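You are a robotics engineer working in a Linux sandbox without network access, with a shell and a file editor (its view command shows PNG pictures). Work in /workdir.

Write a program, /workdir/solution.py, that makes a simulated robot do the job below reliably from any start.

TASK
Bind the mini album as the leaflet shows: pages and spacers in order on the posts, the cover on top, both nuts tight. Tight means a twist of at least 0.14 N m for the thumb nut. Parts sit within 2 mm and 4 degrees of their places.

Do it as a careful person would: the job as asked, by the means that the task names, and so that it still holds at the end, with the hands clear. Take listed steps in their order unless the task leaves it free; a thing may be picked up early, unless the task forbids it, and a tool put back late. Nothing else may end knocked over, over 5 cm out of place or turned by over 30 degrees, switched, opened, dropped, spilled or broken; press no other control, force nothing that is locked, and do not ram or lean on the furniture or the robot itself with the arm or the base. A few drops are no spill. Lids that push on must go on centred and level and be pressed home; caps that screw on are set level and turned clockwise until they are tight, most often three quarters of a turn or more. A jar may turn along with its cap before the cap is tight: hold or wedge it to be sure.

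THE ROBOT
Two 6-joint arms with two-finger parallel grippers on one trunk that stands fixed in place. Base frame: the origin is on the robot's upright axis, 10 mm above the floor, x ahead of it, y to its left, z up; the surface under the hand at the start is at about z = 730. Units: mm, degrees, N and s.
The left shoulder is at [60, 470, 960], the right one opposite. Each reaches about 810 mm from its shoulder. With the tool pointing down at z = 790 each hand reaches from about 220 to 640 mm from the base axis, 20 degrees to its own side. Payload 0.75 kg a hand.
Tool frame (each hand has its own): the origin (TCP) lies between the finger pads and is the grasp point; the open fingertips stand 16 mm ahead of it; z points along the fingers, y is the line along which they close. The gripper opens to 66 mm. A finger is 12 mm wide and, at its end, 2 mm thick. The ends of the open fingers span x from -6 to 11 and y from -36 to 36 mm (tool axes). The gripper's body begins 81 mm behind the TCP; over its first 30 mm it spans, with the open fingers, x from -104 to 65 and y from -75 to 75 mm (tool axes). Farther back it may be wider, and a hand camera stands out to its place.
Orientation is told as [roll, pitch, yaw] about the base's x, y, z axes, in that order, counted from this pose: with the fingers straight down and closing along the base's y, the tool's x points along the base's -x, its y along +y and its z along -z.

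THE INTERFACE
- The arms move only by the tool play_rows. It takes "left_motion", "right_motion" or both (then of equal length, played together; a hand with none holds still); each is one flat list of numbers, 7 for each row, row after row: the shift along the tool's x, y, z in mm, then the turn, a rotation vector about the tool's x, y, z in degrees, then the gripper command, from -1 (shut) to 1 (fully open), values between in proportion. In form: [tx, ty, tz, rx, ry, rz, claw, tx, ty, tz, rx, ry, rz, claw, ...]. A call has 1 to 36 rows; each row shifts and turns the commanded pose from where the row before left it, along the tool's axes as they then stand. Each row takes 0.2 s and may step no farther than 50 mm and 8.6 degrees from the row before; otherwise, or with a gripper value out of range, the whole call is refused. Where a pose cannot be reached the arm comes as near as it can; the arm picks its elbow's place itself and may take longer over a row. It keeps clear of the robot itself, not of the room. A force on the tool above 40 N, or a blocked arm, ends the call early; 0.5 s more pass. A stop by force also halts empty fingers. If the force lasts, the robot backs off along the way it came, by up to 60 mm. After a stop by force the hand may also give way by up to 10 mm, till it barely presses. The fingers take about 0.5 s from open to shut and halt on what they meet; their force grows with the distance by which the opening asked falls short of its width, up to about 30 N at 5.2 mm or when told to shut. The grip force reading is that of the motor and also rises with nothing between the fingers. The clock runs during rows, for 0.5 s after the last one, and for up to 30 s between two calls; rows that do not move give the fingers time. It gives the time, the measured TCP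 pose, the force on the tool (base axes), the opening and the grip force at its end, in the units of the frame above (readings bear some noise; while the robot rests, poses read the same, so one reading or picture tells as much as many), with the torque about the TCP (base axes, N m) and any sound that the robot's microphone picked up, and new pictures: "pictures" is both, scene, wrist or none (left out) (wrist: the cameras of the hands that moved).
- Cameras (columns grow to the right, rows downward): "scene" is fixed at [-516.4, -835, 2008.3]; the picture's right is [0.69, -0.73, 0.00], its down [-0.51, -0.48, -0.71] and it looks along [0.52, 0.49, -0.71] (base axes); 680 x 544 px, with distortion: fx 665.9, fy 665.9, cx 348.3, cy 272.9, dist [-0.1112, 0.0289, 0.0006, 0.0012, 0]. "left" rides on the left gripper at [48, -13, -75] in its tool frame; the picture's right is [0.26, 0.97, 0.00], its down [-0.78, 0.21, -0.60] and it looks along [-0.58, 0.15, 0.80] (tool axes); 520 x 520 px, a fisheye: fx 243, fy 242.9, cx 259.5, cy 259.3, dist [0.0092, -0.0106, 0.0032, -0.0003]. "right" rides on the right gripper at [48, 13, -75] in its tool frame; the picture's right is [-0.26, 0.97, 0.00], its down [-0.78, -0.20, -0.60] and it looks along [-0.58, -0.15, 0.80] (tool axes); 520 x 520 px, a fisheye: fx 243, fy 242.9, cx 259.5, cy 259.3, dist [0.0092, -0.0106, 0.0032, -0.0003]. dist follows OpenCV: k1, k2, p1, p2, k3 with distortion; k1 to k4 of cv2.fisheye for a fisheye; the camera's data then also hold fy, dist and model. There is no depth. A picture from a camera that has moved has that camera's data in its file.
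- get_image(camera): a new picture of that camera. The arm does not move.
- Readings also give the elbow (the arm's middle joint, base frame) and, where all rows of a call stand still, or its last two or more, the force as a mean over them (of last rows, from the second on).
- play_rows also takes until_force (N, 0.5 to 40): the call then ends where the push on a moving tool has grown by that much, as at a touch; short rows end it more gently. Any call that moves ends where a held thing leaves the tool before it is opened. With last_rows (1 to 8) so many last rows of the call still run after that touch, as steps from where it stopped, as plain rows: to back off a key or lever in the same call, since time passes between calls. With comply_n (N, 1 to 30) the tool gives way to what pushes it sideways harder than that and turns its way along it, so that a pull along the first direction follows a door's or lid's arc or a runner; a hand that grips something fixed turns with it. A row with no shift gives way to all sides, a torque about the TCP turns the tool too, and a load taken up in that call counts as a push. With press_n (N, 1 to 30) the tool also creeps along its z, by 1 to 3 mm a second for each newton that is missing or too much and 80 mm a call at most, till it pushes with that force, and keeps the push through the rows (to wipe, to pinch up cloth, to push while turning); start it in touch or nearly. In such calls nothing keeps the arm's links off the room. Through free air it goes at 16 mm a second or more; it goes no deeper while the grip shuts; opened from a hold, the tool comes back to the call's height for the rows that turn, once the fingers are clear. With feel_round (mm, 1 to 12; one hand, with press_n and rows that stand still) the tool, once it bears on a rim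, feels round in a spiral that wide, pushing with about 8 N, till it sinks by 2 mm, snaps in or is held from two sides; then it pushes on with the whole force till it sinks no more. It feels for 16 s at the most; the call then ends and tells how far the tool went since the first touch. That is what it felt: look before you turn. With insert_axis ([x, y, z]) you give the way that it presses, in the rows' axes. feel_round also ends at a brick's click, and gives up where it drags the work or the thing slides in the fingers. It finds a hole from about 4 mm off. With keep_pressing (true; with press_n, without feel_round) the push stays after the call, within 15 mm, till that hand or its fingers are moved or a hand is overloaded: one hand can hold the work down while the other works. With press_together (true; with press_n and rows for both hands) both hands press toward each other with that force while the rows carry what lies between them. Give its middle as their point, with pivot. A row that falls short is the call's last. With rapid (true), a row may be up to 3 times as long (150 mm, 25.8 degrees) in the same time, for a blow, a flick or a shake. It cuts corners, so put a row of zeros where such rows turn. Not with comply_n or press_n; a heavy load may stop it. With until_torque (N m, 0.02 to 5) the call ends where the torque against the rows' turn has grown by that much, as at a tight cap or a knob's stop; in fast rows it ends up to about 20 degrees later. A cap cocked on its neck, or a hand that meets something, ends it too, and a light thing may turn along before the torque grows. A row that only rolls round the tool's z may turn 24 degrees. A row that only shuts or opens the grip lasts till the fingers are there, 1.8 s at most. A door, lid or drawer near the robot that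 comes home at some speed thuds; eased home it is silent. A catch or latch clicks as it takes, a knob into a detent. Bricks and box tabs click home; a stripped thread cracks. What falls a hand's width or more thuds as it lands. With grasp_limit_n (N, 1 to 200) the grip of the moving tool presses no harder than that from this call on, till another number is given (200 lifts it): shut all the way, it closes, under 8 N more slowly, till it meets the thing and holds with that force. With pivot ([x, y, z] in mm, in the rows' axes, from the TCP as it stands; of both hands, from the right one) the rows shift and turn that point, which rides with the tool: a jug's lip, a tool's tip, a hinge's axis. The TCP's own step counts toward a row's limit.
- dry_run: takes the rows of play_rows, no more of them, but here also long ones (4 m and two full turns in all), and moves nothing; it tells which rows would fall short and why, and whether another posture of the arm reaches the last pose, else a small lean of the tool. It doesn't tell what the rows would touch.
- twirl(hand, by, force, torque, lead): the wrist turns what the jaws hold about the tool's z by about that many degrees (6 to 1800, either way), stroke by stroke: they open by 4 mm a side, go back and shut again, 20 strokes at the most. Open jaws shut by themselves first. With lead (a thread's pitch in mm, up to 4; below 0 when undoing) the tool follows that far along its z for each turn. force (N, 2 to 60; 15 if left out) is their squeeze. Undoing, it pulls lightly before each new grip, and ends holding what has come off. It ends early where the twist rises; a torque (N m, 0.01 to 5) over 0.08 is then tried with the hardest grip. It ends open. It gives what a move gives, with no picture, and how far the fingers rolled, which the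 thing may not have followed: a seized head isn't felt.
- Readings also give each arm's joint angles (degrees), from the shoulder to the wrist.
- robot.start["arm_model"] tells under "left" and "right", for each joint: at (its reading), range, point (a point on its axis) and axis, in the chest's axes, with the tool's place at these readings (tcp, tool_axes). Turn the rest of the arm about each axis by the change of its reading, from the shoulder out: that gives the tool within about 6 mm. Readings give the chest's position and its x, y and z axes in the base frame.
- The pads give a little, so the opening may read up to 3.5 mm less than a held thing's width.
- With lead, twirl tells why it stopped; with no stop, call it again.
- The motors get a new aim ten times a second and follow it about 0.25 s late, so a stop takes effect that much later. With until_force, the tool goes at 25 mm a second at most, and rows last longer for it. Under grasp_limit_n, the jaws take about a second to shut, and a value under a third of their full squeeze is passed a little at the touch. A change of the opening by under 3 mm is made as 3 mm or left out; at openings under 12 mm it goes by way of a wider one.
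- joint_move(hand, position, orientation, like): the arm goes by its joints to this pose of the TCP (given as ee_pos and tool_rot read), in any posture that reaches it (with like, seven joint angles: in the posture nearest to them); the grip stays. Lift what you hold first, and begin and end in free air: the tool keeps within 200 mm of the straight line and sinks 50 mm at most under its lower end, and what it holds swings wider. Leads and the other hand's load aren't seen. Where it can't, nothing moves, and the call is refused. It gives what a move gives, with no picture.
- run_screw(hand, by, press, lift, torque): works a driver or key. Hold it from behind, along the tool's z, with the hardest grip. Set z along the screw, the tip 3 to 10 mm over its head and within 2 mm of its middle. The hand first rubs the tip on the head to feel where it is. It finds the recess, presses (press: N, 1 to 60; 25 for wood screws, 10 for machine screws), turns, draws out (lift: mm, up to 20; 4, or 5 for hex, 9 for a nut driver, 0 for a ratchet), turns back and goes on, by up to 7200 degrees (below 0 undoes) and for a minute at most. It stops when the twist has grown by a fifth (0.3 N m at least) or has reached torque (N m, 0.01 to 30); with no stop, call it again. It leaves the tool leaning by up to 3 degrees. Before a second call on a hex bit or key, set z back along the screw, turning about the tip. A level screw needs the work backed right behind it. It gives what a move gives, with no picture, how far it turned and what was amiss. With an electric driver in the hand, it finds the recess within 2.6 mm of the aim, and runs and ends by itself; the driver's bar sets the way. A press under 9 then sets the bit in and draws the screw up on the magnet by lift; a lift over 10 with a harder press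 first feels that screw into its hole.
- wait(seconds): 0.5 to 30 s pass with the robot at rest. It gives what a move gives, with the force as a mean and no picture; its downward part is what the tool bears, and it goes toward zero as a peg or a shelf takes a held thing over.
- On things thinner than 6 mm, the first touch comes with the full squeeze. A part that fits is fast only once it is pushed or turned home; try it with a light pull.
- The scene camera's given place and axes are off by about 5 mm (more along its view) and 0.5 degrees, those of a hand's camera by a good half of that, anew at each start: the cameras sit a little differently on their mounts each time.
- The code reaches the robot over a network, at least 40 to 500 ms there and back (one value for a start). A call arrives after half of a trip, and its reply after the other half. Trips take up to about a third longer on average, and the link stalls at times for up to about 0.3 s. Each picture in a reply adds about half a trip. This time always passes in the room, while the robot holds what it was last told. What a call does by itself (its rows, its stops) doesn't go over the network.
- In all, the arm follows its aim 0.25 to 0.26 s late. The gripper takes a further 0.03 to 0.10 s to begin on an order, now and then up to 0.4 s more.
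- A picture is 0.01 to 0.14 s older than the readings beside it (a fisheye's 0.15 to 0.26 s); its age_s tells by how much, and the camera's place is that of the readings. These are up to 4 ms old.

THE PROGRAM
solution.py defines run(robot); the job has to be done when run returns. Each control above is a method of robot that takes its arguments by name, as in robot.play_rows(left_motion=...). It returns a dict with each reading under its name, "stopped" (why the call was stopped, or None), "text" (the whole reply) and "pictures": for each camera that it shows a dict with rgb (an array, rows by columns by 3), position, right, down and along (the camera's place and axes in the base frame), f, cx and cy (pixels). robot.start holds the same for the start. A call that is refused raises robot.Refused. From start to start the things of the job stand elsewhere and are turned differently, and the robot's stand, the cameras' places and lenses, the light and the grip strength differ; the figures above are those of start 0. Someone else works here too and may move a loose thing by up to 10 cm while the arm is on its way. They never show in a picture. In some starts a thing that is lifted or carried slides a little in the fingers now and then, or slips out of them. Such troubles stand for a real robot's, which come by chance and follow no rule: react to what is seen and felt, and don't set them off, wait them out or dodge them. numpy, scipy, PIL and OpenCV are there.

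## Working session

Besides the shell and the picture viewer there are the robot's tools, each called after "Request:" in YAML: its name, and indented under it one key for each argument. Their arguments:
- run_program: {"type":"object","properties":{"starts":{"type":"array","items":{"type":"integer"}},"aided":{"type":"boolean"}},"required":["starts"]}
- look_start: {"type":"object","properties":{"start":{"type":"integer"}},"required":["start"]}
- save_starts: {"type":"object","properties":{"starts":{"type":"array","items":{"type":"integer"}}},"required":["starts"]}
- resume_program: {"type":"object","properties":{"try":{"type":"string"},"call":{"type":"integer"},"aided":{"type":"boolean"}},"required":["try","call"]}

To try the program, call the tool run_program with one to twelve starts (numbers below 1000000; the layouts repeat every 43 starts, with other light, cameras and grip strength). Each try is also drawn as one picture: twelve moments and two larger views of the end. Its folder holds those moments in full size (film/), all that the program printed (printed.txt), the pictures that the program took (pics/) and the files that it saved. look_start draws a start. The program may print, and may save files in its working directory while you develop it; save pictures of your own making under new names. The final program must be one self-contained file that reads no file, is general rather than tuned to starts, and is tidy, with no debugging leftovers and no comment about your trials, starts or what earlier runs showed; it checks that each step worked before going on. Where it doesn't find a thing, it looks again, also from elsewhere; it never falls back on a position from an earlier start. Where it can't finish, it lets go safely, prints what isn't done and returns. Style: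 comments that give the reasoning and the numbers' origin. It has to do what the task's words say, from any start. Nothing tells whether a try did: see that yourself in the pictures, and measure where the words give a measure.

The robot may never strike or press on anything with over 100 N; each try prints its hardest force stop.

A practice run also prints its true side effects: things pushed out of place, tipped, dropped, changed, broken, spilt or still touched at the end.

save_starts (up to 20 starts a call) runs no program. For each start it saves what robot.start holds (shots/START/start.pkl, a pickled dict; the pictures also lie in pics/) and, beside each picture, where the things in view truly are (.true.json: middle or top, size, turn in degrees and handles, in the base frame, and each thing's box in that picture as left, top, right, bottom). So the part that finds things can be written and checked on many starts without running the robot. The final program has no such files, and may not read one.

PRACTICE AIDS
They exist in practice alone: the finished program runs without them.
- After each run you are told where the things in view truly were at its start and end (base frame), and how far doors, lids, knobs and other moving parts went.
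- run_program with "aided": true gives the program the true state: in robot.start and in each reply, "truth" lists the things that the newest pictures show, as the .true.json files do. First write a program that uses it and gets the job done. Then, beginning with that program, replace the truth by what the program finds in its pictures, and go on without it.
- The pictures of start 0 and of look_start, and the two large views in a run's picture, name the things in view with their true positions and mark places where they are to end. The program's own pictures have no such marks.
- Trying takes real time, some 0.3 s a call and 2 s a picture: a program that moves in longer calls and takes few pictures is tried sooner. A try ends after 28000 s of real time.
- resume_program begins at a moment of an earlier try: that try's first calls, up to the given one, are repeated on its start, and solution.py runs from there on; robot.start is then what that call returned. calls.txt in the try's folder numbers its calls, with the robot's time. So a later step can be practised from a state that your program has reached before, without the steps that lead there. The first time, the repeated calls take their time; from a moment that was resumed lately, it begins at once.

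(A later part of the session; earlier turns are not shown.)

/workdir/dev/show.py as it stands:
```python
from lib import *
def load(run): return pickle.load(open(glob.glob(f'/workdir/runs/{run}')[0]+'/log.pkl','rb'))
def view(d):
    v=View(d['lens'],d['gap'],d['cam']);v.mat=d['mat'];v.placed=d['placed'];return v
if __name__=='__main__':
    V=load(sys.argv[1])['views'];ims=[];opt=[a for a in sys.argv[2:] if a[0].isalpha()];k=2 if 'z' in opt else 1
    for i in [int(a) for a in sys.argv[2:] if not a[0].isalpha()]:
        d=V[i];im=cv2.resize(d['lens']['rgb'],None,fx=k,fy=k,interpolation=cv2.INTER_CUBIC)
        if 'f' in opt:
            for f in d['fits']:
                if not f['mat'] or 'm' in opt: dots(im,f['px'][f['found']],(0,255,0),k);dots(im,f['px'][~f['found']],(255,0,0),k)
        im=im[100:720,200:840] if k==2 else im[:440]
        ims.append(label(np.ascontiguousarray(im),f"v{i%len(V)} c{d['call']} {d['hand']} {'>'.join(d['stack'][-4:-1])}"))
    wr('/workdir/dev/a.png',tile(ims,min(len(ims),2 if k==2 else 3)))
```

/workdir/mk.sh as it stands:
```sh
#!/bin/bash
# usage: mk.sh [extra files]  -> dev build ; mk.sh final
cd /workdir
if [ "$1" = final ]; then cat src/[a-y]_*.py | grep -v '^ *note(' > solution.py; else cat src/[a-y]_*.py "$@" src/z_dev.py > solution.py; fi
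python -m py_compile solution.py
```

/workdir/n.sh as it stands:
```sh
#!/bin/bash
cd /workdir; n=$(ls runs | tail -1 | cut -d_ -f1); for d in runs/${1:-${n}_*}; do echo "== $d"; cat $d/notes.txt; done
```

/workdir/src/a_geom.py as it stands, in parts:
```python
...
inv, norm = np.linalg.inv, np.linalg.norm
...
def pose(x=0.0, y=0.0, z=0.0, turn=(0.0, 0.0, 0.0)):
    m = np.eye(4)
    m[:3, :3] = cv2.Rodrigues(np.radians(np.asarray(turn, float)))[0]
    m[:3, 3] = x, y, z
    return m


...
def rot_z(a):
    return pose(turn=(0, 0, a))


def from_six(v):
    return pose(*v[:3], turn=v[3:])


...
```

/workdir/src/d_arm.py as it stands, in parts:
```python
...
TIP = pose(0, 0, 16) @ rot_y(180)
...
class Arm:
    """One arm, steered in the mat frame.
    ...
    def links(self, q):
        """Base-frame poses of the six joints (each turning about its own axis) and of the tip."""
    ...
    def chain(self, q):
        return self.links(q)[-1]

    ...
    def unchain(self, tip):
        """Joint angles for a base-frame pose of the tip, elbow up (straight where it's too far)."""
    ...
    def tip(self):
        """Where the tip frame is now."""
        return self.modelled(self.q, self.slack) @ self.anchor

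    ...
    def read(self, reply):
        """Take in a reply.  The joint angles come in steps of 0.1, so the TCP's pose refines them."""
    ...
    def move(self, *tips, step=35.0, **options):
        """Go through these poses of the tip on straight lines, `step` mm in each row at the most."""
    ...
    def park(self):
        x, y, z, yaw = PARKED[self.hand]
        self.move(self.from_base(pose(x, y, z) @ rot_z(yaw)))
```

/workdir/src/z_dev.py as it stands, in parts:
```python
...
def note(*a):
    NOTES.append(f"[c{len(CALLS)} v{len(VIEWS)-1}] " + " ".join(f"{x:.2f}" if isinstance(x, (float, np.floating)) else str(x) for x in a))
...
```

```bash
cd /workdir && ./n.sh
```

```text
== runs/010_start2
[c3 v0] mat 0.92 [432.63  -0.95 744.18   0.14   1.2  -89.13]
[c5 v1] mat 0.92 [421.89  -9.15 748.05  -0.66   0.75 -93.16]
[c7 v2] locate back cover 0.94 [ 0.01 -0.    0.09  0.    0.01 -0.06] mat 0.78
[c8 v3] servo [ 0.06  0.5   2.36 -0.24  0.01 -0.14] [-0.62  0.33  1.85 -0.19  0.07 -0.23] 0.64
[c9 v4] servo [1.2  0.68 1.23 0.09 0.22 0.03] [1.08 1.25 0.98 0.11 0.22 0.08] 0.63
[c10 v5] servo [ 3.06 -2.52  5.06 -0.29 -0.27  0.3 ] [ 2.4  -2.96  5.55 -0.28 -0.13  0.13] 0.65
[c11 v6] servo [ 0.5   0.72 -0.99 -0.1   0.11  0.09] [ 1.2   0.16 -0.96 -0.21 -0.05  0.28] 0.65
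[c12 v7] servo [-3.92  0.36 -3.28  0.49  0.23 -0.4 ] [-4.66  0.6  -3.77  0.54  0.3  -0.48] 0.65
[c12 v7] locate back cover 0.93 [ 0.12 -0.11  0.14  0.01 -0.02  0.02] mat 0.65
[c13 v8] servo [ 0.21 -1.28  2.16 -0.31 -0.26  0.53] [ 0.3  -1.2   2.26 -0.3  -0.22  0.55] 0.61
[c14 v9] servo [ 0.89 -1.89  1.97 -0.58  0.08  0.02] [ 0.96 -1.93  2.12 -0.58  0.07 -0.  ] 0.65
[c15 v10] servo [ 0.16 -0.98  1.54 -0.   -0.46 -0.18] [ 0.42 -1.36  1.96 -0.02 -0.49 -0.19] 0.61
[c16 v11] grip 48.60 26.90 [ -1.97  61.59  10.76  24.4   -0.03 178.17]
[c16 v11] inhand back cover 0.90 [ -2.26   0.11   2.36  24.48  -0.51 178.25] [0.07 0.06 0.18 0.46 0.07 0.03]
[c17 v12] inhand back cover 0.86 [ -2.23   0.04   2.25  23.55  -0.27 178.39] [0.07 0.07 0.2  0.57 0.09 0.04]
[c17 v12] lifted 48.60 [ 1.95 59.5  60.96 -0.62 -0.34  0.07]
[c18 v13] inhand back cover 0.94 [ -2.23   0.08   2.34  23.72  -0.44 178.39] [0.07 0.05 0.17 0.41 0.07 0.03]
[c19 v14] servo [ 2.25  1.81  0.1  -0.17 -0.09  0.03] [ 1.47  1.6  -0.36 -0.09 -0.05 -0.14] 0.54
[c20 v15] servo [ 0.63  0.87 -0.19  0.25 -0.11 -0.22] [ 1.24  1.03 -0.46  0.16 -0.13 -0.05] 0.52
[c22 v16] locate back cover 0.95 [ 0.42  0.07  0.04  0.    0.   -0.07] mat 0.72
[c23 v17] locate blue page 0.97 [ 0.1   0.07 -0.02 -0.01 -0.02 -0.02] mat 0.61
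[c24 v18] servo [ 1.1   1.31 -1.55  0.32 -0.15  0.22] [ 1.1   1.31 -1.55  0.32 -0.15  0.22] 0.50
[c25 v19] servo [-2.38  0.52 -3.47  0.16 -0.05 -0.31] [-2.12  0.51 -3.62  0.12 -0.06 -0.23] 0.50
[c26 v20] servo [ 1.89  1.41 -0.51 -0.25  0.15 -0.24] [ 1.98  1.59 -0.44 -0.21  0.07 -0.24] 0.51
[c27 v21] servo [ 1.49  1.89  0.3   0.27 -0.34 -0.17] [ 1.49  1.89  0.3   0.27 -0.34 -0.17] 0.49
[c28 v22] servo [-0.09 -0.79  1.01 -0.16 -0.02  0.39] [ 0.39 -0.4   1.08 -0.09 -0.15  0.26] 0.51
[c28 v22] locate blue page 0.91 [-0.07 -0.03 -0.07 -0.02 -0.04  0.02] mat 0.51
[c29 v23] servo [-0.13 -1.   -0.58 -0.09 -0.01  0.01] [-0.13 -1.   -0.58 -0.09 -0.01  0.01] 0.44
[c30 v24] grip 48.80 26.90 [202.47 111.52   4.61  -0.09  -0.42 179.8 ]
[c30 v24] inhand blue page 0.90 [  -1.94    0.1    -3.26    0.32    0.43 -179.95] [0.05 0.02 0.08 0.15 0.05 0.02]
[c31 v25] inhand blue page 0.85 [ -1.96   0.16  -3.23  -0.58  -1.61 179.99] [0.05 0.02 0.08 0.17 0.06 0.03]
[c31 v25] lifted 48.80 [205.32 111.68  66.6   -0.98   0.04  -0.27]
[c32 v26] inhand blue page 0.82 [  -1.92    0.09   -3.26    0.36    0.3  -179.95] [0.04 0.02 0.08 0.16 0.05 0.02]
[c33 v27] inhand blue page 0.86 [  -1.95    0.08   -3.3     0.46    0.18 -179.96] [0.04 0.02 0.08 0.16 0.05 0.02]
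[c33 v27] z 38 [-0.69  0.99 38.17  0.27 -0.14 -0.11] [-0.64  1.35 38.04  0.31 -0.03 -0.08] [-3.0, -5.8, 1.9]
[c34 v28] inhand blue page 0.83 [  -1.9     0.09   -3.23    0.35    0.27 -179.94] [0.04 0.02 0.08 0.15 0.05 0.02]
[c34 v28] z 35 [ 1.82  0.99 31.64 -0.01 -0.24 -0.13] [ 1.77  0.84 31.6  -0.01 -0.31 -0.14] [0.6, 3.0, 2.3]
[c35 v29] inhand blue page 0.83 [  -1.9     0.09   -3.24    0.34    0.23 -179.93] [0.04 0.02 0.08 0.15 0.05 0.02]
[c35 v29] z 34 [-2.52 -0.63 35.09  0.03  0.22  0.23] [-2.65 -0.77 34.97  0.03  0.17  0.26] [2.6, 5.4, -4.9]
[c36 v30] inhand blue page 0.85 [  -1.92    0.07   -3.23    0.39    0.28 -179.93] [0.04 0.02 0.08 0.15 0.05 0.02]
[c36 v30] z 33 [-0.22  0.04 32.88 -0.24 -0.01 -0.13] [-0.38 -0.2  33.06 -0.2   0.07 -0.06] [6.0, 11.9, -3.1]
[c37 v31] inhand blue page 0.81 [  -1.9     0.08   -3.22    0.37    0.23 -179.94] [0.04 0.02 0.08 0.15 0.05 0.02]
[c37 v31] z 33 [ 0.45  0.87 33.26  0.08 -0.13 -0.33] [ 0.72  1.25 33.07  0.1  -0.18 -0.46] [5.8, 12.2, -4.0]
[c38 v32] inhand blue page 0.81 [  -1.89    0.08   -3.19    0.33    0.23 -179.94] [0.05 0.02 0.08 0.15 0.05 0.02]
[c38 v32] z 33 [-0.78 -1.62 32.57 -0.11 -0.03  0.26] [-0.8  -1.75 32.61 -0.12 -0.06  0.25] [7.8, 14.6, -3.2]
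[c39 v33] inhand blue page 0.85 [  -1.91    0.09   -3.24    0.38    0.32 -179.94] [0.04 0.02 0.08 0.15 0.05 0.02]
[c39 v33] z 31 [ 1.04  2.71 30.44  0.34 -0.09 -0.08] [ 0.72  3.26 31.72  0.27  0.14 -0.01] [-6.4, -11.0, 2.9]
[c40 v34] inhand blue page 0.83 [  -1.9     0.08   -3.25    0.46    0.26 -179.94] [0.04 0.02 0.08 0.15 0.05 0.02]
[c40 v34] z 29 [ 0.69  2.91 31.79  0.2   0.14 -0.22] [ 1.19  2.66 30.46  0.25  0.02 -0.26] [0.6, -3.1, 6.6]
[c41 v35] inhand blue page 0.83 [  -1.96    0.08   -3.3    -0.14    0.14 -179.91] [0.05 0.02 0.08 0.15 0.05 0.02]
[c41 v35] z 27 [-2.88  2.17 30.16  0.13  0.4  -0.18] [-3.06  1.95 30.47  0.19  0.02 -0.21] [0.8, -2.3, 6.8]
[c42 v36] inhand blue page 0.83 [  -2.03    0.06   -3.28   -1.43    0.06 -179.91] [0.04 0.02 0.08 0.15 0.05 0.02]
[c42 v36] z 24 [-2.42 -0.16 30.5   0.37  0.81  0.3 ] [-2.47 -0.14 30.4   0.42  0.01  0.28] [8.8, 13.6, 1.1]
[c43 v37] inhand blue page 0.84 [  -2.18   -0.2    -4.45   -2.57   -4.14 -179.7 ] [0.04 0.02 0.08 0.16 0.05 0.02]
[c43 v37] z 20 [-3.34 -0.17 28.2   0.26  0.71  0.26] [-2.78 -0.11 30.25  2.97 -0.05  0.16] [0.8, 1.9, 16.1]
[c43 v37] cpu 5.90
```

```bash
cd /workdir && python dev/show.py '010*' 11 23 30 37 f m z
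```

```text
(no output)
```

View /workdir/dev/a.png

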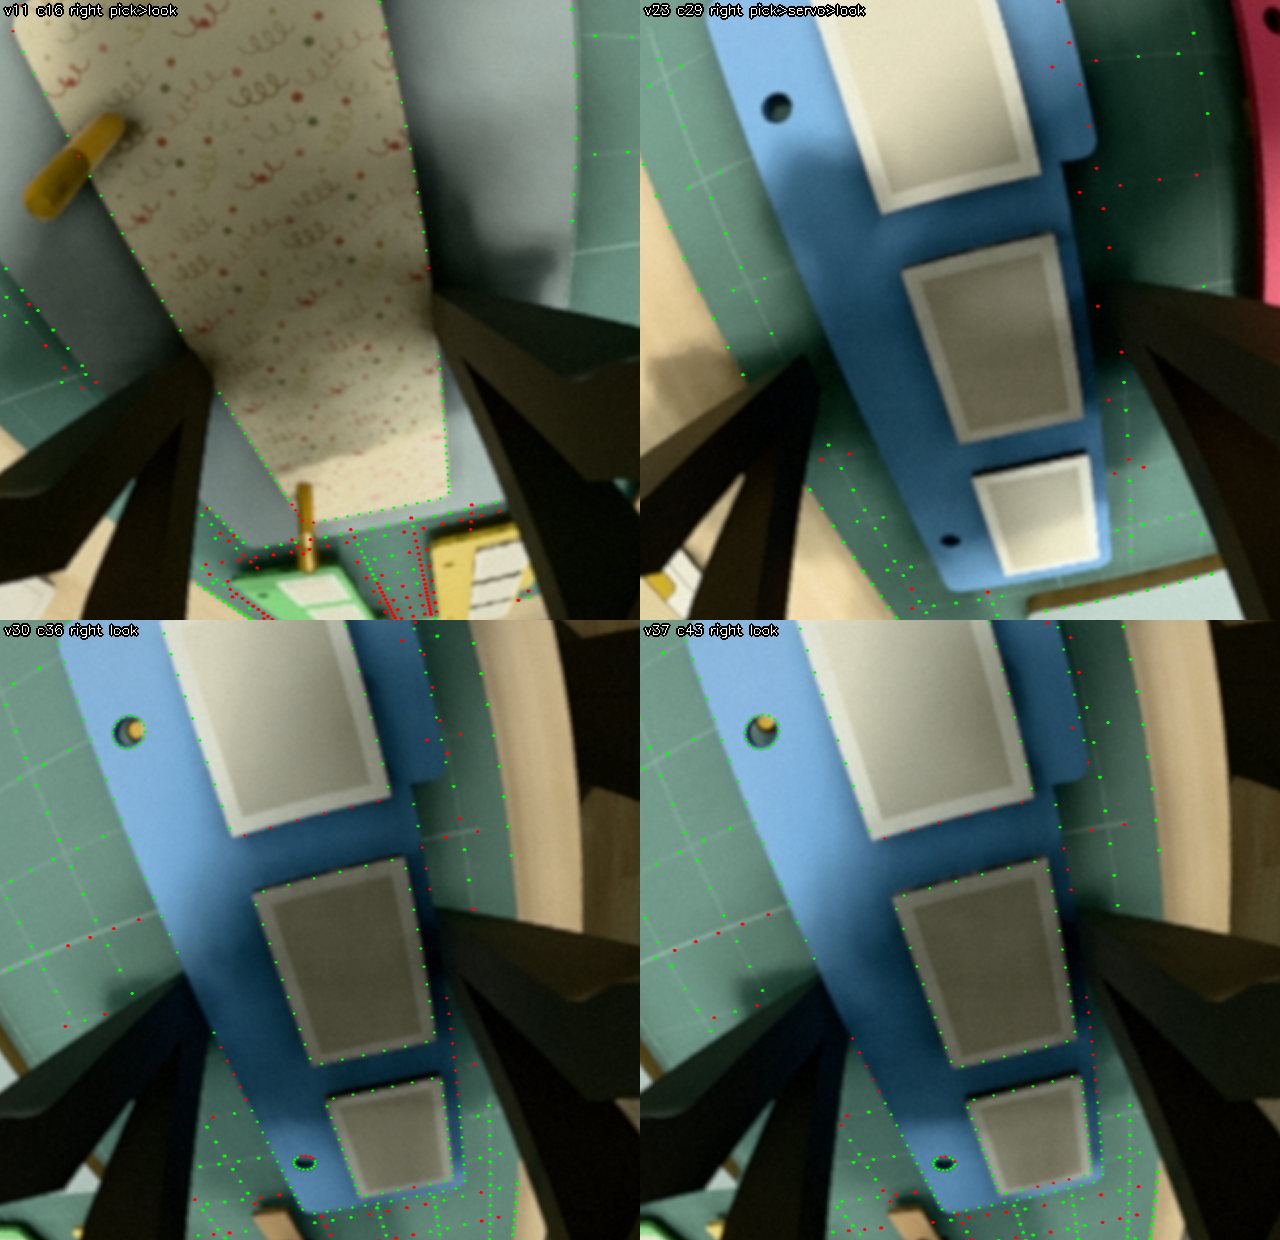

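```bash
cd /workdir && cat > dev/u5.py <<'E'
from show import *
class R: pass
L=load('010*');rb=R();rb.start=pickle.load(open('shots/2/start.pkl','rb'));a=Arm(rb,'right');at=a.chain(a.q)@inv(TIP)
D=[]
for n,k,r in L['calls']:
    if 'right_motion' not in k: continue
    for row in np.reshape(k['right_motion'],(-1,7)): at=at@from_six(row[:6])
    a.read(r);*js,tip=a.links(a.q);tcp=(tip@inv(TIP))[:3,3]
    ax=np.array([m[:3, 1] if k in (1, 2, 4) else -a.side * m[:3, 2] for k, m in enumerate(js)])
    tau=np.array([x@(np.cross((tcp-m[:3,3])/1000,r['right_ft_force'])+r['right_ft_torque']) for x,m in zip(ax,js)])
    D.append((at.copy(),a.q.copy(),-tau))
def res(x): return np.array([(a.unchain(pose(300,-100,1000)@from_six(x[:6])@pose(-300,100,-1000)@at@TIP)-q)-tau*x[6:] for at,q,tau in D])
f=least_squares(lambda x:res(x).ravel(),np.zeros(12));print(f.x,res(f.x).std(0))
x=f.x;pq=D[0][1];pc=pq
for i,(at,q,tau) in enumerate(D):
    c=a.unchain(pose(300,-100,1000)@from_six(x[:6])@pose(-300,100,-1000)@at@TIP)
    if i>17: print(i,'dc',c-pc,'dq',q-pq,'c-q',c-q,'tau/k',tau*x[6:])
    pq=q;pc=c
E
python dev/u5.py
```

```text
[ 1.47  1.22 -2.29 -0.07  0.22 -0.08  0.21  0.24  0.1   1.32 -0.05  0.09] [0.19 1.18 0.56 0.39 0.43 0.36]
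18 dc [-0.08 -8.33 -1.86 -1.79  6.75  2.33] dq [-0.26 -5.35 -1.67 -1.72  7.5   1.62] c-q [-0.07 -1.73 -0.15  0.3  -0.46  0.1 ] tau/k [-0.   -0.72 -0.14  0.04 -0.01 -0.  ]
19 dc [-29.9    8.58 -12.85  -9.37  20.03 -24.91] dq [-30.48   5.58 -12.83  -8.5   19.97 -25.7 ] c-q [ 0.52  1.27 -0.18 -0.56 -0.39  0.89] tau/k [-0.03  0.49  0.15 -0.1  -0.01  0.  ]
20 dc [ 0.14  3.85  1.35 -0.1  -5.36  0.19] dq [ 0.33  4.15  1.04  0.01 -5.19  0.18] c-q [ 0.32  0.98  0.14 -0.67 -0.57  0.9 ] tau/k [ 0.09  0.48  0.16  0.14 -0.02  0.  ]
21 dc [-0.43 -2.66  0.13 -0.21 -0.1   0.19] dq [-0.33 -0.12  0.59 -0.19 -0.58  0.31] c-q [ 0.23 -1.56 -0.32 -0.7  -0.08  0.78] tau/k [-0.03 -0.09  0.23 -0.14 -0.1  -0.  ]
22 dc [ 0.51 -0.09 -1.2  -0.09  0.94  0.06] dq [ 0.6  -0.21 -0.3  -0.42  0.3   0.77] c-q [ 0.13 -1.44 -1.23 -0.37  0.56  0.07] tau/k [ 0.04 -0.61 -0.1   0.05 -0.02 -0.  ]
23 dc [-0.58  2.61 -0.26  0.56  0.25 -0.71] dq [-0.3  -0.03 -0.1   0.71  0.32 -0.68] c-q [-0.15  1.2  -1.39 -0.51  0.49  0.03] tau/k [-0.12 -0.18 -0.28 -0.16  0.09  0.  ]
24 dc [-0.06  0.12 -0.15 -0.75  0.05 -0.04] dq [-0.09  0.09 -0.29 -0.59  0.02 -0.41] c-q [-0.12  1.23 -1.25 -0.68  0.52  0.4 ] tau/k [ 0.07 -0.34 -0.37  0.06  0.12 -0.01]
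25 dc [-0.02  1.53  1.05 -0.16 -2.16  0.54] dq [-0.02  1.71 -0.02 -0.13 -1.63  0.31] c-q [-0.11  1.05 -0.18 -0.7  -0.01  0.64] tau/k [-0.05  0.5   0.15 -0.19 -0.01 -0.  ]
26 dc [0. 0. 0. 0. 0. 0.] dq [ 0.01 -0.01  0.1  -0.17 -0.19  0.3 ] c-q [-0.12  1.06 -0.29 -0.53  0.19  0.34] tau/k [ 0.06  1.12  0.37 -0.01 -0.04 -0.  ]
27 dc [ 0.03 -8.01 -2.58 -0.18  7.64 -0.19] dq [-0.06 -5.29 -2.1  -0.1   7.7   0.  ] c-q [-0.03 -1.66 -0.76 -0.61  0.13  0.15] tau/k [-0.03 -0.59 -0.11 -0.2  -0.02 -0.01]
28 dc [33.6   7.14 -3.16 -0.7  -0.97 34.16] dq [33.66  4.19 -3.14 -1.41 -1.34 34.09] c-q [-0.08  1.29 -0.78  0.09  0.49  0.22] tau/k [-0.12  0.45  0.11 -0.23  0.    0.  ]
29 dc [-0.29  0.74 -1.29  1.85  0.45 -1.17] dq [-0.1   0.92 -1.07  1.4   0.41 -0.6 ] c-q [-0.26  1.11 -1.    0.54  0.53 -0.34] tau/k [ 0.01 -0.   -0.15  0.13  0.07 -0.  ]
30 dc [-0.02  0.23  1.11  0.18 -0.9  -0.1 ] dq [-0.16  0.32  0.71  0.22 -0.7  -0.19] c-q [-0.11  1.02 -0.6   0.5   0.33 -0.26] tau/k [-0.09  0.36  0.13 -0.16 -0.02 -0.  ]
31 dc [ 0.44 -2.6  -0.94  0.11 -0.   -0.09] dq [ 0.28 -0.03 -0.69  0.2   0.23 -0.2 ] c-q [ 0.04 -1.55 -0.85  0.41  0.1  -0.16] tau/k [-0.02 -0.47  0.03 -0.08 -0.05 -0.  ]
32 dc [-0.5  -0.1   1.32 -0.   -0.32  0.46] dq [-0.27  0.03  0.39  0.18 -0.13  0.09] c-q [-0.19 -1.68  0.08  0.23 -0.09  0.22] tau/k [-0.04  0.11  0.33 -0.   -0.13  0.  ]
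33 dc [-0.   -0.04  0.04 -0.53 -0.02  0.08] dq [-0.01 -0.01 -0.   -0.39  0.09  0.41] c-q [-0.18 -1.71  0.13  0.1  -0.2  -0.11] tau/k [-0.07 -0.02  0.3  -0.25 -0.13 -0.  ]
34 dc [ 0.45 -0.11  0.15  0.63 -0.16 -0.69] dq [ 0.26 -0.02  0.12  0.3  -0.17 -0.61] c-q [ 0.   -1.8   0.16  0.42 -0.19 -0.19] tau/k [ 0.    0.18  0.41  0.04 -0.16  0.  ]
35 dc [-0.49  2.67  0.15 -0.55 -0.34  0.46] dq [-0.36  0.15  0.18 -0.49 -0.49  0.21] c-q [-0.13  0.71  0.13  0.36 -0.04  0.07] tau/k [-0.04 -0.04 -0.29 -0.16  0.11 -0.  ]
36 dc [ 0.6   0.33  0.03  0.52 -0.13  0.24] dq [ 0.02  0.   -0.02  0.08  0.07  0.2 ] c-q [ 0.46  1.04  0.18  0.81 -0.23  0.11] tau/k [0.22 0.68 0.07 0.64 0.04 0.  ]
37 dc [ 0.13  0.28 -0.99  0.2  -0.19 -0.54] dq [ 0.15  0.55 -1.06  0.31  0.21 -0.09] c-q [ 0.44  0.77  0.25  0.7  -0.64 -0.34] tau/k [ 0.2   0.73  0.1   0.73  0.04 -0.  ]
38 dc [-0.05 -2.59  1.99  0.24 -1.18 -0.31] dq [ 0.1  -1.03  2.    0.2  -1.79 -0.5 ] c-q [ 0.29 -0.79  0.24  0.75 -0.03 -0.15] tau/k [ 0.14  0.74  0.53  0.6  -0.15  0.01]
39 dc [-0.59  2.79  1.04  0.45 -1.54 -0.29] dq [-0.16 -0.08  0.61  0.49 -1.1  -0.32] c-q [-0.14  2.08  0.68  0.71 -0.47 -0.12] tau/k [-0.03  2.13  0.49  0.36 -0.01  0.  ]
```

```bash
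cd /workdir && cat > dev/x2.py <<'E'
def run(robot):
    l=Arm(robot,'left');l.park();a=Arm(robot,'right');a.move(pose(320,-100,900)@rot_z(90),pose(320,0,820)@rot_z(90));q0=a.q.copy()
    def show(t,r):
        a.read(r);note(t,a.q-q0,np.array(r['right_ft_force']),np.array(r['right_ft_torque']))
    def rows(t,*R): show(t,robot.play_rows(right_motion=[float(x) for r in R for x in list(r)+[1]]+[0,0,0,0,0,0,1]*5))
    Z=[0]*6
    for i in range(3): show('wait',robot.wait(seconds=2))
    for i in range(4): rows('zero',Z)
    for i in range(6): rows('tiny',[0,0,.002*(-1)**i,0,0,0])
    for i in range(6): rows('small',[0,0,.3*(-1)**i,0,0,0])
    for i in range(6): rows('3mm',[0,0,-3*(-1)**i,0,0,0])
    for i in range(8): rows('roll',[0,0,0,0,0,3*(-1)**i])
    for i in range(12): rows('roll.1',[0,0,0,0,0,.1])
    for i in range(12): rows('down.3',[0,0,.3,0,0,0])
E
./mk.sh dev/x2.py
```

```text
(no output)
```

Request:
run_program:
  starts: [2]
  aided: true

```text
start 2: the program ran to its end; ended at 110 s after 59 calls; force stops 0; side effects: none; picture: runs/011_start2/film.png
truly, at the start (base frame, mm): album back cover middle [484.0, -11.0, 771.0], turned -93.0 degrees; album page middle [521.0, -218.0, 759.0], turned -93.0 degrees; spacer strip middle [373.0, 199.0, 757.0], turned -93.0 degrees; album page middle [450.0, 195.0, 759.0], turned -93.0 degrees; spacer strip middle [354.0, -211.0, 757.0], turned -93.0 degrees; album page middle [540.0, 191.0, 757.0], turned -93.0 degrees; album front cover middle [434.0, -214.0, 757.0], turned -93.0 degrees; thumb nut middle [273.0, -202.0, 755.0], turned 172.0 degrees; thumb nut middle [323.0, 217.0, 755.0], turned -27.0 degrees; album project board middle [424.0, -9.0, 747.0], turned -93.0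 degrees
truly, at the end (base frame, mm): album back cover middle [484.0, -11.0, 771.0], turned -93.0 degrees; album page middle [521.0, -218.0, 759.0], turned -93.0 degrees; spacer strip middle [373.0, 199.0, 757.0], turned -93.0 degrees; album page middle [450.0, 195.0, 759.0], turned -93.0 degrees; spacer strip middle [354.0, -211.0, 757.0], turned -93.0 degrees; album page middle [540.0, 191.0, 757.0], turned -93.0 degrees; album front cover middle [434.0, -214.0, 757.0], turned -93.0 degrees; thumb nut middle [273.0, -202.0, 755.0], turned 172.0 degrees; thumb nut middle [323.0, 217.0, 755.0], turned -27.0 degrees; album project board middle [424.0, -9.0, 747.0], turned -93.0 degrees; album leaflet middle [761.0, -91.0, 872.0], turned -98.0 degrees
```

```bash
cd /workdir && ./n.sh | cut -d']' -f2-
```

```text
== runs/011_start2
 wait [ 0.    0.31 -0.41  0.    0.09  0.  ] [ -6.7 -11.7   0.8] [ 0.22 -0.17  0.03]
 wait [ 0.    0.31 -0.41  0.    0.09  0.  ] [ -7.  -12.5   0.7] [ 0.22 -0.15  0.04]
 wait [ 0.    0.31 -0.41  0.    0.09  0.  ] [ -5.7 -12.3  -0.1] [ 0.15 -0.18  0.04]
 zero [ 0.    0.31 -0.41  0.    0.09  0.  ] [ -6.4 -11.8   0.3] [ 0.22 -0.17  0.03]
 zero [ 0.    0.3  -0.41  0.    0.09  0.  ] [ -6.5 -12.4   0.7] [ 0.17 -0.15  0.01]
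 zero [ 0.    0.3  -0.41  0.    0.09  0.  ] [ -6.5 -12.7  -0.3] [ 0.2  -0.13  0.04]
 zero [ 0.    0.3  -0.41  0.    0.09  0.  ] [ -6.8 -12.7  -0.1] [ 0.17 -0.13  0.01]
 tiny [ 0.    0.3  -0.41  0.    0.09  0.  ] [ -6.7 -11.9  -0.3] [ 0.17 -0.19  0.01]
 tiny [ 0.    0.3  -0.41  0.    0.09  0.  ] [ -6.7 -11.6   0.3] [ 0.19 -0.15  0.04]
 tiny [ 0.    0.3  -0.41  0.    0.09  0.  ] [ -6.4 -12.9   0.5] [ 0.21 -0.14  0.06]
 tiny [ 0.    0.3  -0.41  0.    0.09  0.  ] [ -6.1 -11.2  -1.3] [ 0.21 -0.13  0.06]
 tiny [ 0.    0.3  -0.41  0.    0.09  0.  ] [ -6.  -12.    0.4] [ 0.23 -0.15  0.  ]
 tiny [ 0.    0.3  -0.41  0.    0.09  0.  ] [ -6.3 -12.   -0.7] [ 0.23 -0.17 -0.01]
 small [ 0.    0.3  -0.41  0.    0.09  0.  ] [ -7.  -12.2   0. ] [ 0.21 -0.12  0.03]
 small [ 0.    0.42 -0.5   0.    0.09  0.  ] [ -8.2 -13.    0.1] [ 0.18 -0.19  0.02]
 small [ 0.    0.42 -0.5   0.    0.09  0.  ] [ -6.3 -12.1   0.2] [ 0.2  -0.13 -0.02]
 small [ 0.    0.42 -0.5   0.    0.09  0.  ] [-2.  -4.   0.7] [ 0.08 -0.06  0.03]
 small [ 0.    0.42 -0.5   0.    0.09  0.  ] [-2.4 -4.   0.6] [ 0.03 -0.09  0.04]
 small [ 0.01  0.46 -0.81  0.    0.36  0.  ] [ -6.2 -11.8   0.4] [ 0.19 -0.15  0.03]
 3mm [ 0.    0.44 -0.8  -0.    0.58  0.  ] [ -5.5 -10.4   0.7] [ 0.24 -0.14  0.04]
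 3mm [ 0.02  0.59 -0.95  0.01  0.57  0.  ] [ -6.4 -11.1   0.5] [ 0.01 -0.05  0.  ]
 3mm [ 0.01  0.58 -0.94  0.    0.57  0.  ] [ -6.  -10.4  -0.5] [ 0.21 -0.18  0.01]
 3mm [ 0.01  0.58 -0.94  0.    0.57  0.  ] [-4.2 -7.3  0.6] [-0.07 -0.04 -0.01]
 3mm [ 0.02  0.58 -0.94 -0.01  0.67  0.  ] [-5.5 -9.8  0.4] [ 0.21 -0.17  0.01]
 3mm [ 0.01  0.58 -0.95 -0.01  0.67  0.  ] [-1.2 -3.   2.1] [-0.24  0.11 -0.02]
 roll [ 0.02  0.58 -0.95  0.1   0.66  2.4 ] [-3.4 -5.2  2.8] [-0.18  0.01  0.03]
 roll [-0.02  0.57 -0.93  0.3   0.68 -0.  ] [-3.6 -7.   2.3] [-0.14 -0.02  0.03]
 roll [-0.03  0.57 -0.93  0.38  0.68  2.61] [-2.  -4.5  1.6] [-0.2   0.03  0.05]
 roll [-0.02  0.57 -0.93  0.19  0.68  0.  ] [-0.9  0.1  2.5] [-0.26  0.12  0.04]
 roll [-0.02  0.57 -0.93  0.29  0.59  2.42] [-2.8 -4.7  1.9] [-0.22  0.05  0.04]
 roll [-0.02  0.76 -1.4   0.3   0.98  0.12] [ -7.2 -12.9   0.8] [ 0.3  -0.08 -0.07]
 roll [-0.04  0.76 -1.39  0.29  0.88  2.59] [-5.6 -8.1  0.4] [ 0.2  -0.05 -0.01]
 roll [-0.05  0.85 -1.64  0.29  1.14  0.22] [ -6.1 -11.9  -0.2] [ 0.27 -0.08 -0.04]
 roll.1 [-0.05  0.85 -1.64  0.29  1.14  0.22] [ -6.7 -12.    1. ] [ 0.22 -0.11 -0.05]
 roll.1 [-0.05  0.88 -1.7   0.29  1.16  0.22] [ -7.1 -12.8   1.6] [ 0.26 -0.1  -0.03]
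 roll.1 [-0.05  0.88 -1.7   0.29  1.16  0.22] [ -7.1 -12.9  -0.5] [ 0.26 -0.07 -0.03]
 roll.1 [-0.05  0.88 -1.7   0.29  1.16  0.22] [ -6.5 -12.6  -0.2] [ 0.22 -0.07 -0.03]
 roll.1 [-0.05  0.93 -1.72  0.29  1.17  0.22] [ -6.7 -11.7   1. ] [ 0.15 -0.03 -0.03]
 roll.1 [-0.07  0.92 -1.52  0.2   0.66  0.22] [1.9 4.3 2.9] [-0.16  0.16  0.02]
 roll.1 [-0.06  0.92 -1.5   0.19  0.69  0.52] [-4.  -7.7  0.5] [ 0.25 -0.1  -0.03]
 roll.1 [-0.06  0.92 -1.5   0.19  0.69  0.52] [-4.2 -7.5 -0.8] [ 0.26 -0.07  0.01]
 roll.1 [-0.06  0.92 -1.5   0.19  0.69  0.52] [-3.2 -4.5  1.6] [ 0.1  -0.02 -0.01]
 roll.1 [-0.06  0.92 -1.5   0.19  0.69  0.52] [-2.3 -5.7  1.6] [ 0.08  0.04 -0.01]
 roll.1 [-0.06  0.92 -1.5   0.19  0.69  0.52] [-3.4 -5.8  0. ] [0.06 0.04 0.01]
 roll.1 [-0.05  0.93 -1.51  0.17  0.77  0.9 ] [-4.3 -7.9  0.2] [ 0.24 -0.07 -0.02]
 down.3 [-0.05  0.93 -1.51  0.17  0.77  0.9 ] [-4.9 -7.4  0.8] [ 0.24 -0.08 -0.01]
 down.3 [-0.05  0.93 -1.51  0.17  0.77  0.9 ] [-2.4 -5.4  1. ] [ 0.11  0.   -0.01]
 down.3 [-0.05  0.93 -1.51  0.17  0.77  0.9 ] [-3.  -4.3  2.1] [ 0.09 -0.03  0.02]
 down.3 [-0.05  0.93 -1.51  0.17  0.77  0.9 ] [-3.1 -4.9  2.2] [ 0.06 -0.01  0.01]
 down.3 [-0.05  0.93 -1.51  0.17  0.77  0.9 ] [-3.2 -5.1  1.9] [ 0.1   0.02 -0.02]
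 down.3 [-0.05  0.93 -1.51  0.17  0.77  0.9 ] [-3.1 -5.2  1.2] [0.07 0.   0.  ]
 down.3 [-0.05  0.93 -1.51  0.17  0.77  0.9 ] [-1.7 -3.6  2.8] [-0.08  0.08  0.  ]
 down.3 [-0.05  0.93 -1.51  0.17  0.77  1.  ] [0.4 1.4 2.2] [-0.19  0.16  0.01]
 down.3 [-0.05  0.93 -1.51  0.17  0.77  1.  ] [0. 1. 2.] [-0.16  0.14  0.03]
 down.3 [-0.05  0.93 -1.51  0.17  0.77  1.  ] [0.7 0.6 2.2] [-0.15  0.16 -0.01]
 down.3 [-0.05  0.92 -1.5   0.18  0.68  1.  ] [1.3 0.6 2.9] [-0.17  0.18 -0.01]
 down.3 [-0.05  0.94 -1.49  0.19  0.58  1.  ] [ 1.3 -1.   3.1] [-0.19  0.14  0.01]
 cpu 0.21
```

```bash
cd /workdir && cat > dev/x2.py <<'E'
def run(robot):
    l=Arm(robot,'left');l.park();a=Arm(robot,'right');a.move(pose(320,-100,900)@rot_z(90),pose(320,0,850)@rot_z(90));q0=a.q.copy()
    def show(t,r):
        a.read(r);note(t,a.q-q0,np.array(r['right_ft_force'])[1:],np.array(r['right_ft_torque']),r['time'])
    for name,kw in(('comply',dict(comply_n=30)),('until',dict(until_force=40)),('rapid',dict(rapid=True))):
        def rows(t,*R): show(name+' '+t,robot.play_rows(right_motion=[float(x) for r in R for x in list(r)+[1]]+[0,0,0,0,0,0,1]*4,**kw))
        rows('in',[0,0,5,0,0,0])
        for i in range(8): rows('roll',[0,0,0,0,0,3*(-1)**i])
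        for i in range(12): rows('down.5',[0,0,.5,0,0,0])
E
./mk.sh dev/x2.py
```

```text
(no output)
```

Request:
run_program:
  starts: [2]
  aided: true

```text
start 2: the program ran to its end; ended at 105 s after 65 calls; force stops 0; side effects: none; picture: runs/012_start2/film.png
truly, at the start (base frame, mm): album back cover middle [484.0, -11.0, 771.0], turned -93.0 degrees; album page middle [521.0, -218.0, 759.0], turned -93.0 degrees; spacer strip middle [373.0, 199.0, 757.0], turned -93.0 degrees; album page middle [450.0, 195.0, 759.0], turned -93.0 degrees; spacer strip middle [354.0, -211.0, 757.0], turned -93.0 degrees; album page middle [540.0, 191.0, 757.0], turned -93.0 degrees; album front cover middle [434.0, -214.0, 757.0], turned -93.0 degrees; thumb nut middle [273.0, -202.0, 755.0], turned 172.0 degrees; thumb nut middle [323.0, 217.0, 755.0], turned -27.0 degrees; album project board middle [424.0, -9.0, 747.0], turned -93.0 degrees
truly, at the end (base frame, mm): album back cover middle [484.0, -11.0, 771.0], turned -93.0 degrees; album page middle [521.0, -218.0, 759.0], turned -93.0 degrees; spacer strip middle [373.0, 199.0, 757.0], turned -93.0 degrees; album page middle [450.0, 195.0, 759.0], turned -93.0 degrees; spacer strip middle [354.0, -211.0, 757.0], turned -93.0 degrees; album page middle [540.0, 191.0, 757.0], turned -93.0 degrees; album front cover middle [434.0, -214.0, 757.0], turned -93.0 degrees; thumb nut middle [273.0, -202.0, 755.0], turned 172.0 degrees; thumb nut middle [323.0, 217.0, 755.0], turned -27.0 degrees; album project board middle [424.0, -9.0, 747.0], turned -93.0 degrees; album leaflet middle [761.0, -91.0, 872.0], turned -98.0 degrees
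```

```bash
cd /workdir && ./n.sh | cut -d']' -f2-
```

```text
== runs/012_start2
 comply in [ 0.01  0.57 -0.32  0.01 -0.19  0.  ] [-3.1  2.7] [-0.23  0.07  0.03] 7.70
 comply roll [ 0.11  0.57 -0.31  0.03 -0.49  3.  ] [-5.6  1.5] [0.12 0.   0.02] 9.30
 comply roll [ 0.12  0.57 -0.31  0.01 -0.5   0.2 ] [-4.   1.5] [-0.02  0.08 -0.03] 10.90
 comply roll [ 0.12  0.57 -0.32  0.01 -0.5   2.9 ] [-2.8  1.9] [0.01 0.03 0.01] 12.40
 comply roll [ 0.12  0.57 -0.32  0.01 -0.5   0.6 ] [-2.6  1.8] [-0.02  0.02 -0.04] 14.00
 comply roll [ 0.11  0.73 -0.29  0.21 -0.29  2.89] [-12.3  -1.1] [ 0.22 -0.19  0.04] 15.60
 comply roll [ 0.11  0.73 -0.3   0.3  -0.31  0.41] [-3.4  1.5] [-0.25  0.07  0.  ] 17.10
 comply roll [ 0.11  0.73 -0.3   0.3  -0.31  2.71] [-9.3  0. ] [ 0.21 -0.06  0.04] 18.70
 comply roll [ 0.11  0.73 -0.3   0.29 -0.31  0.38] [-10.8   0.2] [ 0.27 -0.07  0.  ] 20.30
 comply down.5 [ 0.11  0.73 -0.3   0.29 -0.31  0.38] [-9.7 -0.4] [ 0.24 -0.07 -0.03] 21.90
 comply down.5 [ 0.11  0.73 -0.3   0.29 -0.31  0.38] [-10.6  -0.4] [ 0.25 -0.08 -0.03] 23.40
 comply down.5 [ 0.12  0.79 -0.32  0.28 -0.3   0.39] [-7.9  1.4] [ 0.09 -0.03 -0.04] 25.00
 comply down.5 [ 0.12  0.79 -0.31  0.28 -0.3   0.39] [-7.6  1.5] [ 0.1   0.   -0.08] 26.60
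 comply down.5 [ 0.11  0.83 -0.3   0.3  -0.3   0.38] [-4.2  2.1] [-0.11  0.13 -0.02] 28.10
 comply down.5 [ 0.11  0.86 -0.33  0.3  -0.3   0.38] [-5.2  1.7] [-0.13  0.12 -0.02] 29.70
 comply down.5 [ 0.12  1.19 -0.4   0.12 -0.78  0.1 ] [2.7 2.5] [-0.19  0.14 -0.03] 31.30
 comply down.5 [ 0.12  1.19 -0.32  0.11 -0.91  0.1 ] [4.1 3.2] [-0.19  0.19 -0.03] 32.90
 comply down.5 [ 0.12  1.19 -0.32  0.11 -0.91  0.1 ] [3.5 2.6] [-0.16  0.17 -0.02] 34.40
 comply down.5 [ 0.12  1.18 -0.3   0.12 -0.98  0.1 ] [3.4 2.3] [-0.19  0.17  0.  ] 36.00
 comply down.5 [ 0.14  1.18  0.07  0.11 -1.3   0.1 ] [3.7 2.6] [-0.2   0.16 -0.05] 37.60
 comply down.5 [ 0.13  1.18  0.06  0.12 -1.32  0.1 ] [0.4 2.7] [-0.19  0.16 -0.05] 39.10
 until in [ 0.12  1.23  0.4   0.12 -1.99  0.1 ] [0.2 3.6] [-0.19  0.17 -0.05] 40.70
 until roll [ 0.11  1.23  0.39  0.12 -2.02  2.69] [-0.7  2.9] [-0.14  0.11  0.  ] 42.30
 until roll [ 0.1   1.22  0.58  0.11 -2.12  0.39] [3.2 3.3] [-0.21  0.17 -0.03] 43.90
 until roll [ 0.1   1.21  0.61  0.1  -2.18  2.89] [-2.5  1.2] [-0.03  0.05  0.03] 45.40
 until roll [ 0.1   1.22  0.58  0.09 -2.12  0.19] [-7.6  1. ] [ 0.11  0.01 -0.04] 47.00
 until roll [ 0.1   1.42  0.41  0.22 -1.78  2.51] [-11.8   0.2] [ 0.19 -0.17  0.05] 48.60
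 until roll [ 0.1   1.52  0.31  0.21 -1.68  0.21] [-12.6  -0.3] [ 0.24 -0.08 -0.04] 50.10
 until roll [ 0.09  1.52  0.29  0.32 -1.7   2.4 ] [-5.5  1.6] [-0.24  0.09  0.07] 51.70
 until roll [ 0.05  1.79 -0.03  0.4  -1.71 -0.19] [4.6 2.9] [-0.27  0.07  0.  ] 53.30
 until down.5 [ 0.05  1.8   0.1   0.38 -1.78 -0.19] [4.6 2.3] [-0.25  0.08  0.04] 54.90
 until down.5 [ 0.    1.81  0.41  0.41 -1.99 -0.2 ] [4.5 1.3] [-0.27  0.06  0.03] 56.40
 until down.5 [ 0.03  1.81  0.41  0.4  -1.99 -0.2 ] [-1.4  1.8] [-0.2   0.01  0.01] 58.00
 until down.5 [ 0.03  1.78  0.5   0.39 -2.19 -0.19] [4.3 3.3] [-0.25  0.12  0.03] 59.60
 until down.5 [ 0.01  1.79  0.6   0.39 -2.28 -0.2 ] [5.1 2.6] [-0.27  0.07  0.  ] 61.10
 until down.5 [ 0.04  1.79  0.77  0.38 -2.41 -0.19] [1.9 1. ] [-0.24  0.09  0.01] 62.70
 until down.5 [ 0.04  1.79  0.77  0.38 -2.41 -0.19] [-3.   1.3] [-0.16  0.04  0.  ] 64.30
 until down.5 [ 0.04  1.79  0.77  0.38 -2.41 -0.19] [-2.8  1.1] [-0.17  0.05  0.02] 65.80
 until down.5 [ 0.04  1.79  0.77  0.38 -2.41 -0.19] [-6.1  1.9] [-0.19  0.07 -0.01] 67.40
 until down.5 [ 0.04  1.79  0.77  0.38 -2.41 -0.19] [-6.1  0.9] [-0.22  0.03  0.01] 69.00
 until down.5 [ 0.04  1.79  0.77  0.39 -2.51 -0.19] [-5.5  3. ] [-0.26  0.12 -0.03] 70.50
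 until down.5 [ 0.04  1.79  0.77  0.39 -2.51 -0.19] [-5.9  2.9] [-0.25  0.09  0.  ] 72.10
 rapid in [ 0.01  1.91  1.02  0.4  -3.47 -0.2 ] [1.  3.3] [-0.18  0.15 -0.01] 73.70
 rapid roll [ 0.06  2.1   1.01  0.21 -3.48  2.9 ] [1.4 2.8] [-0.02 -0.05  0.03] 75.30
 rapid roll [ 0.05  2.09  1.18  0.21 -3.59  0.12] [-2.1  3.3] [-0.19  0.16 -0.01] 76.80
 rapid roll [ 0.08  2.1   1.19  0.2  -3.59  2.8 ] [2.8 2.2] [-0.16  0.14 -0.01] 78.40
 rapid roll [ 0.08  2.1   1.19  0.21 -3.59  0.4 ] [-0.4  3.2] [-0.18  0.12 -0.05] 80.00
 rapid roll [ 0.09  2.09  1.19  0.12 -3.6   2.82] [-0.1  2.9] [-0.18  0.2   0.03] 81.60
 rapid roll [ 0.08  2.19  1.2   0.12 -3.58  0.31] [-6.2  1.2] [ 0.01  0.06 -0.07] 83.20
 rapid roll [ 0.08  2.19  1.2   0.12 -3.58  2.81] [-3.1  2.4] [ 0.05  0.05 -0.03] 84.80
 rapid roll [ 0.1   2.19  1.2   0.12 -3.58  0.49] [-9.6  0.9] [ 0.24 -0.05 -0.05] 86.30
 rapid down.5 [ 0.1   2.19  1.2   0.12 -3.58  0.49] [-9.1  1.5] [ 0.24 -0.07 -0.05] 87.90
 rapid down.5 [ 0.1   2.28  1.21  0.12 -3.57  0.32] [-6.3  1.6] [ 0.04  0.   -0.03] 89.50
 rapid down.5 [ 0.1   2.28  1.21  0.12 -3.57  0.32] [-6.   1.7] [ 0.06  0.03 -0.06] 91.00
 rapid down.5 [ 0.1   2.4   1.2   0.13 -3.59  0.31] [-10.1   0.2] [ 0.06  0.02 -0.04] 92.60
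 rapid down.5 [ 0.11  2.57  1.19  0.12 -3.59  0.32] [-10.6   1.5] [ 0.02  0.05 -0.03] 94.20
 rapid down.5 [ 0.11  2.57  1.19  0.12 -3.59  0.32] [-10.5   0.3] [ 0.08  0.04 -0.02] 95.80
 rapid down.5 [ 0.1   2.57  1.18  0.12 -3.6   0.32] [-3.3  2.1] [-0.21  0.18 -0.03] 97.30
 rapid down.5 [ 0.1   2.58  1.17  0.12 -3.82  0.32] [-2.8  3.5] [-0.21  0.15 -0.07] 98.90
 rapid down.5 [ 0.1   2.58  1.17  0.12 -3.82  0.32] [-2.3  3.5] [-0.18  0.17 -0.02] 100.50
 rapid down.5 [ 0.09  2.62  1.2   0.13 -4.    0.31] [-0.8  3.8] [-0.17  0.17 -0.04] 102.00
 rapid down.5 [ 0.1   2.62  1.19  0.12 -4.11  0.32] [0.9 3.3] [-0.18  0.18 -0.05] 103.60
 rapid down.5 [ 0.09  2.7   1.19  0.13 -4.09  0.31] [-2.2  2.4] [-0.15  0.15 -0.02] 105.20
 cpu 0.22
```

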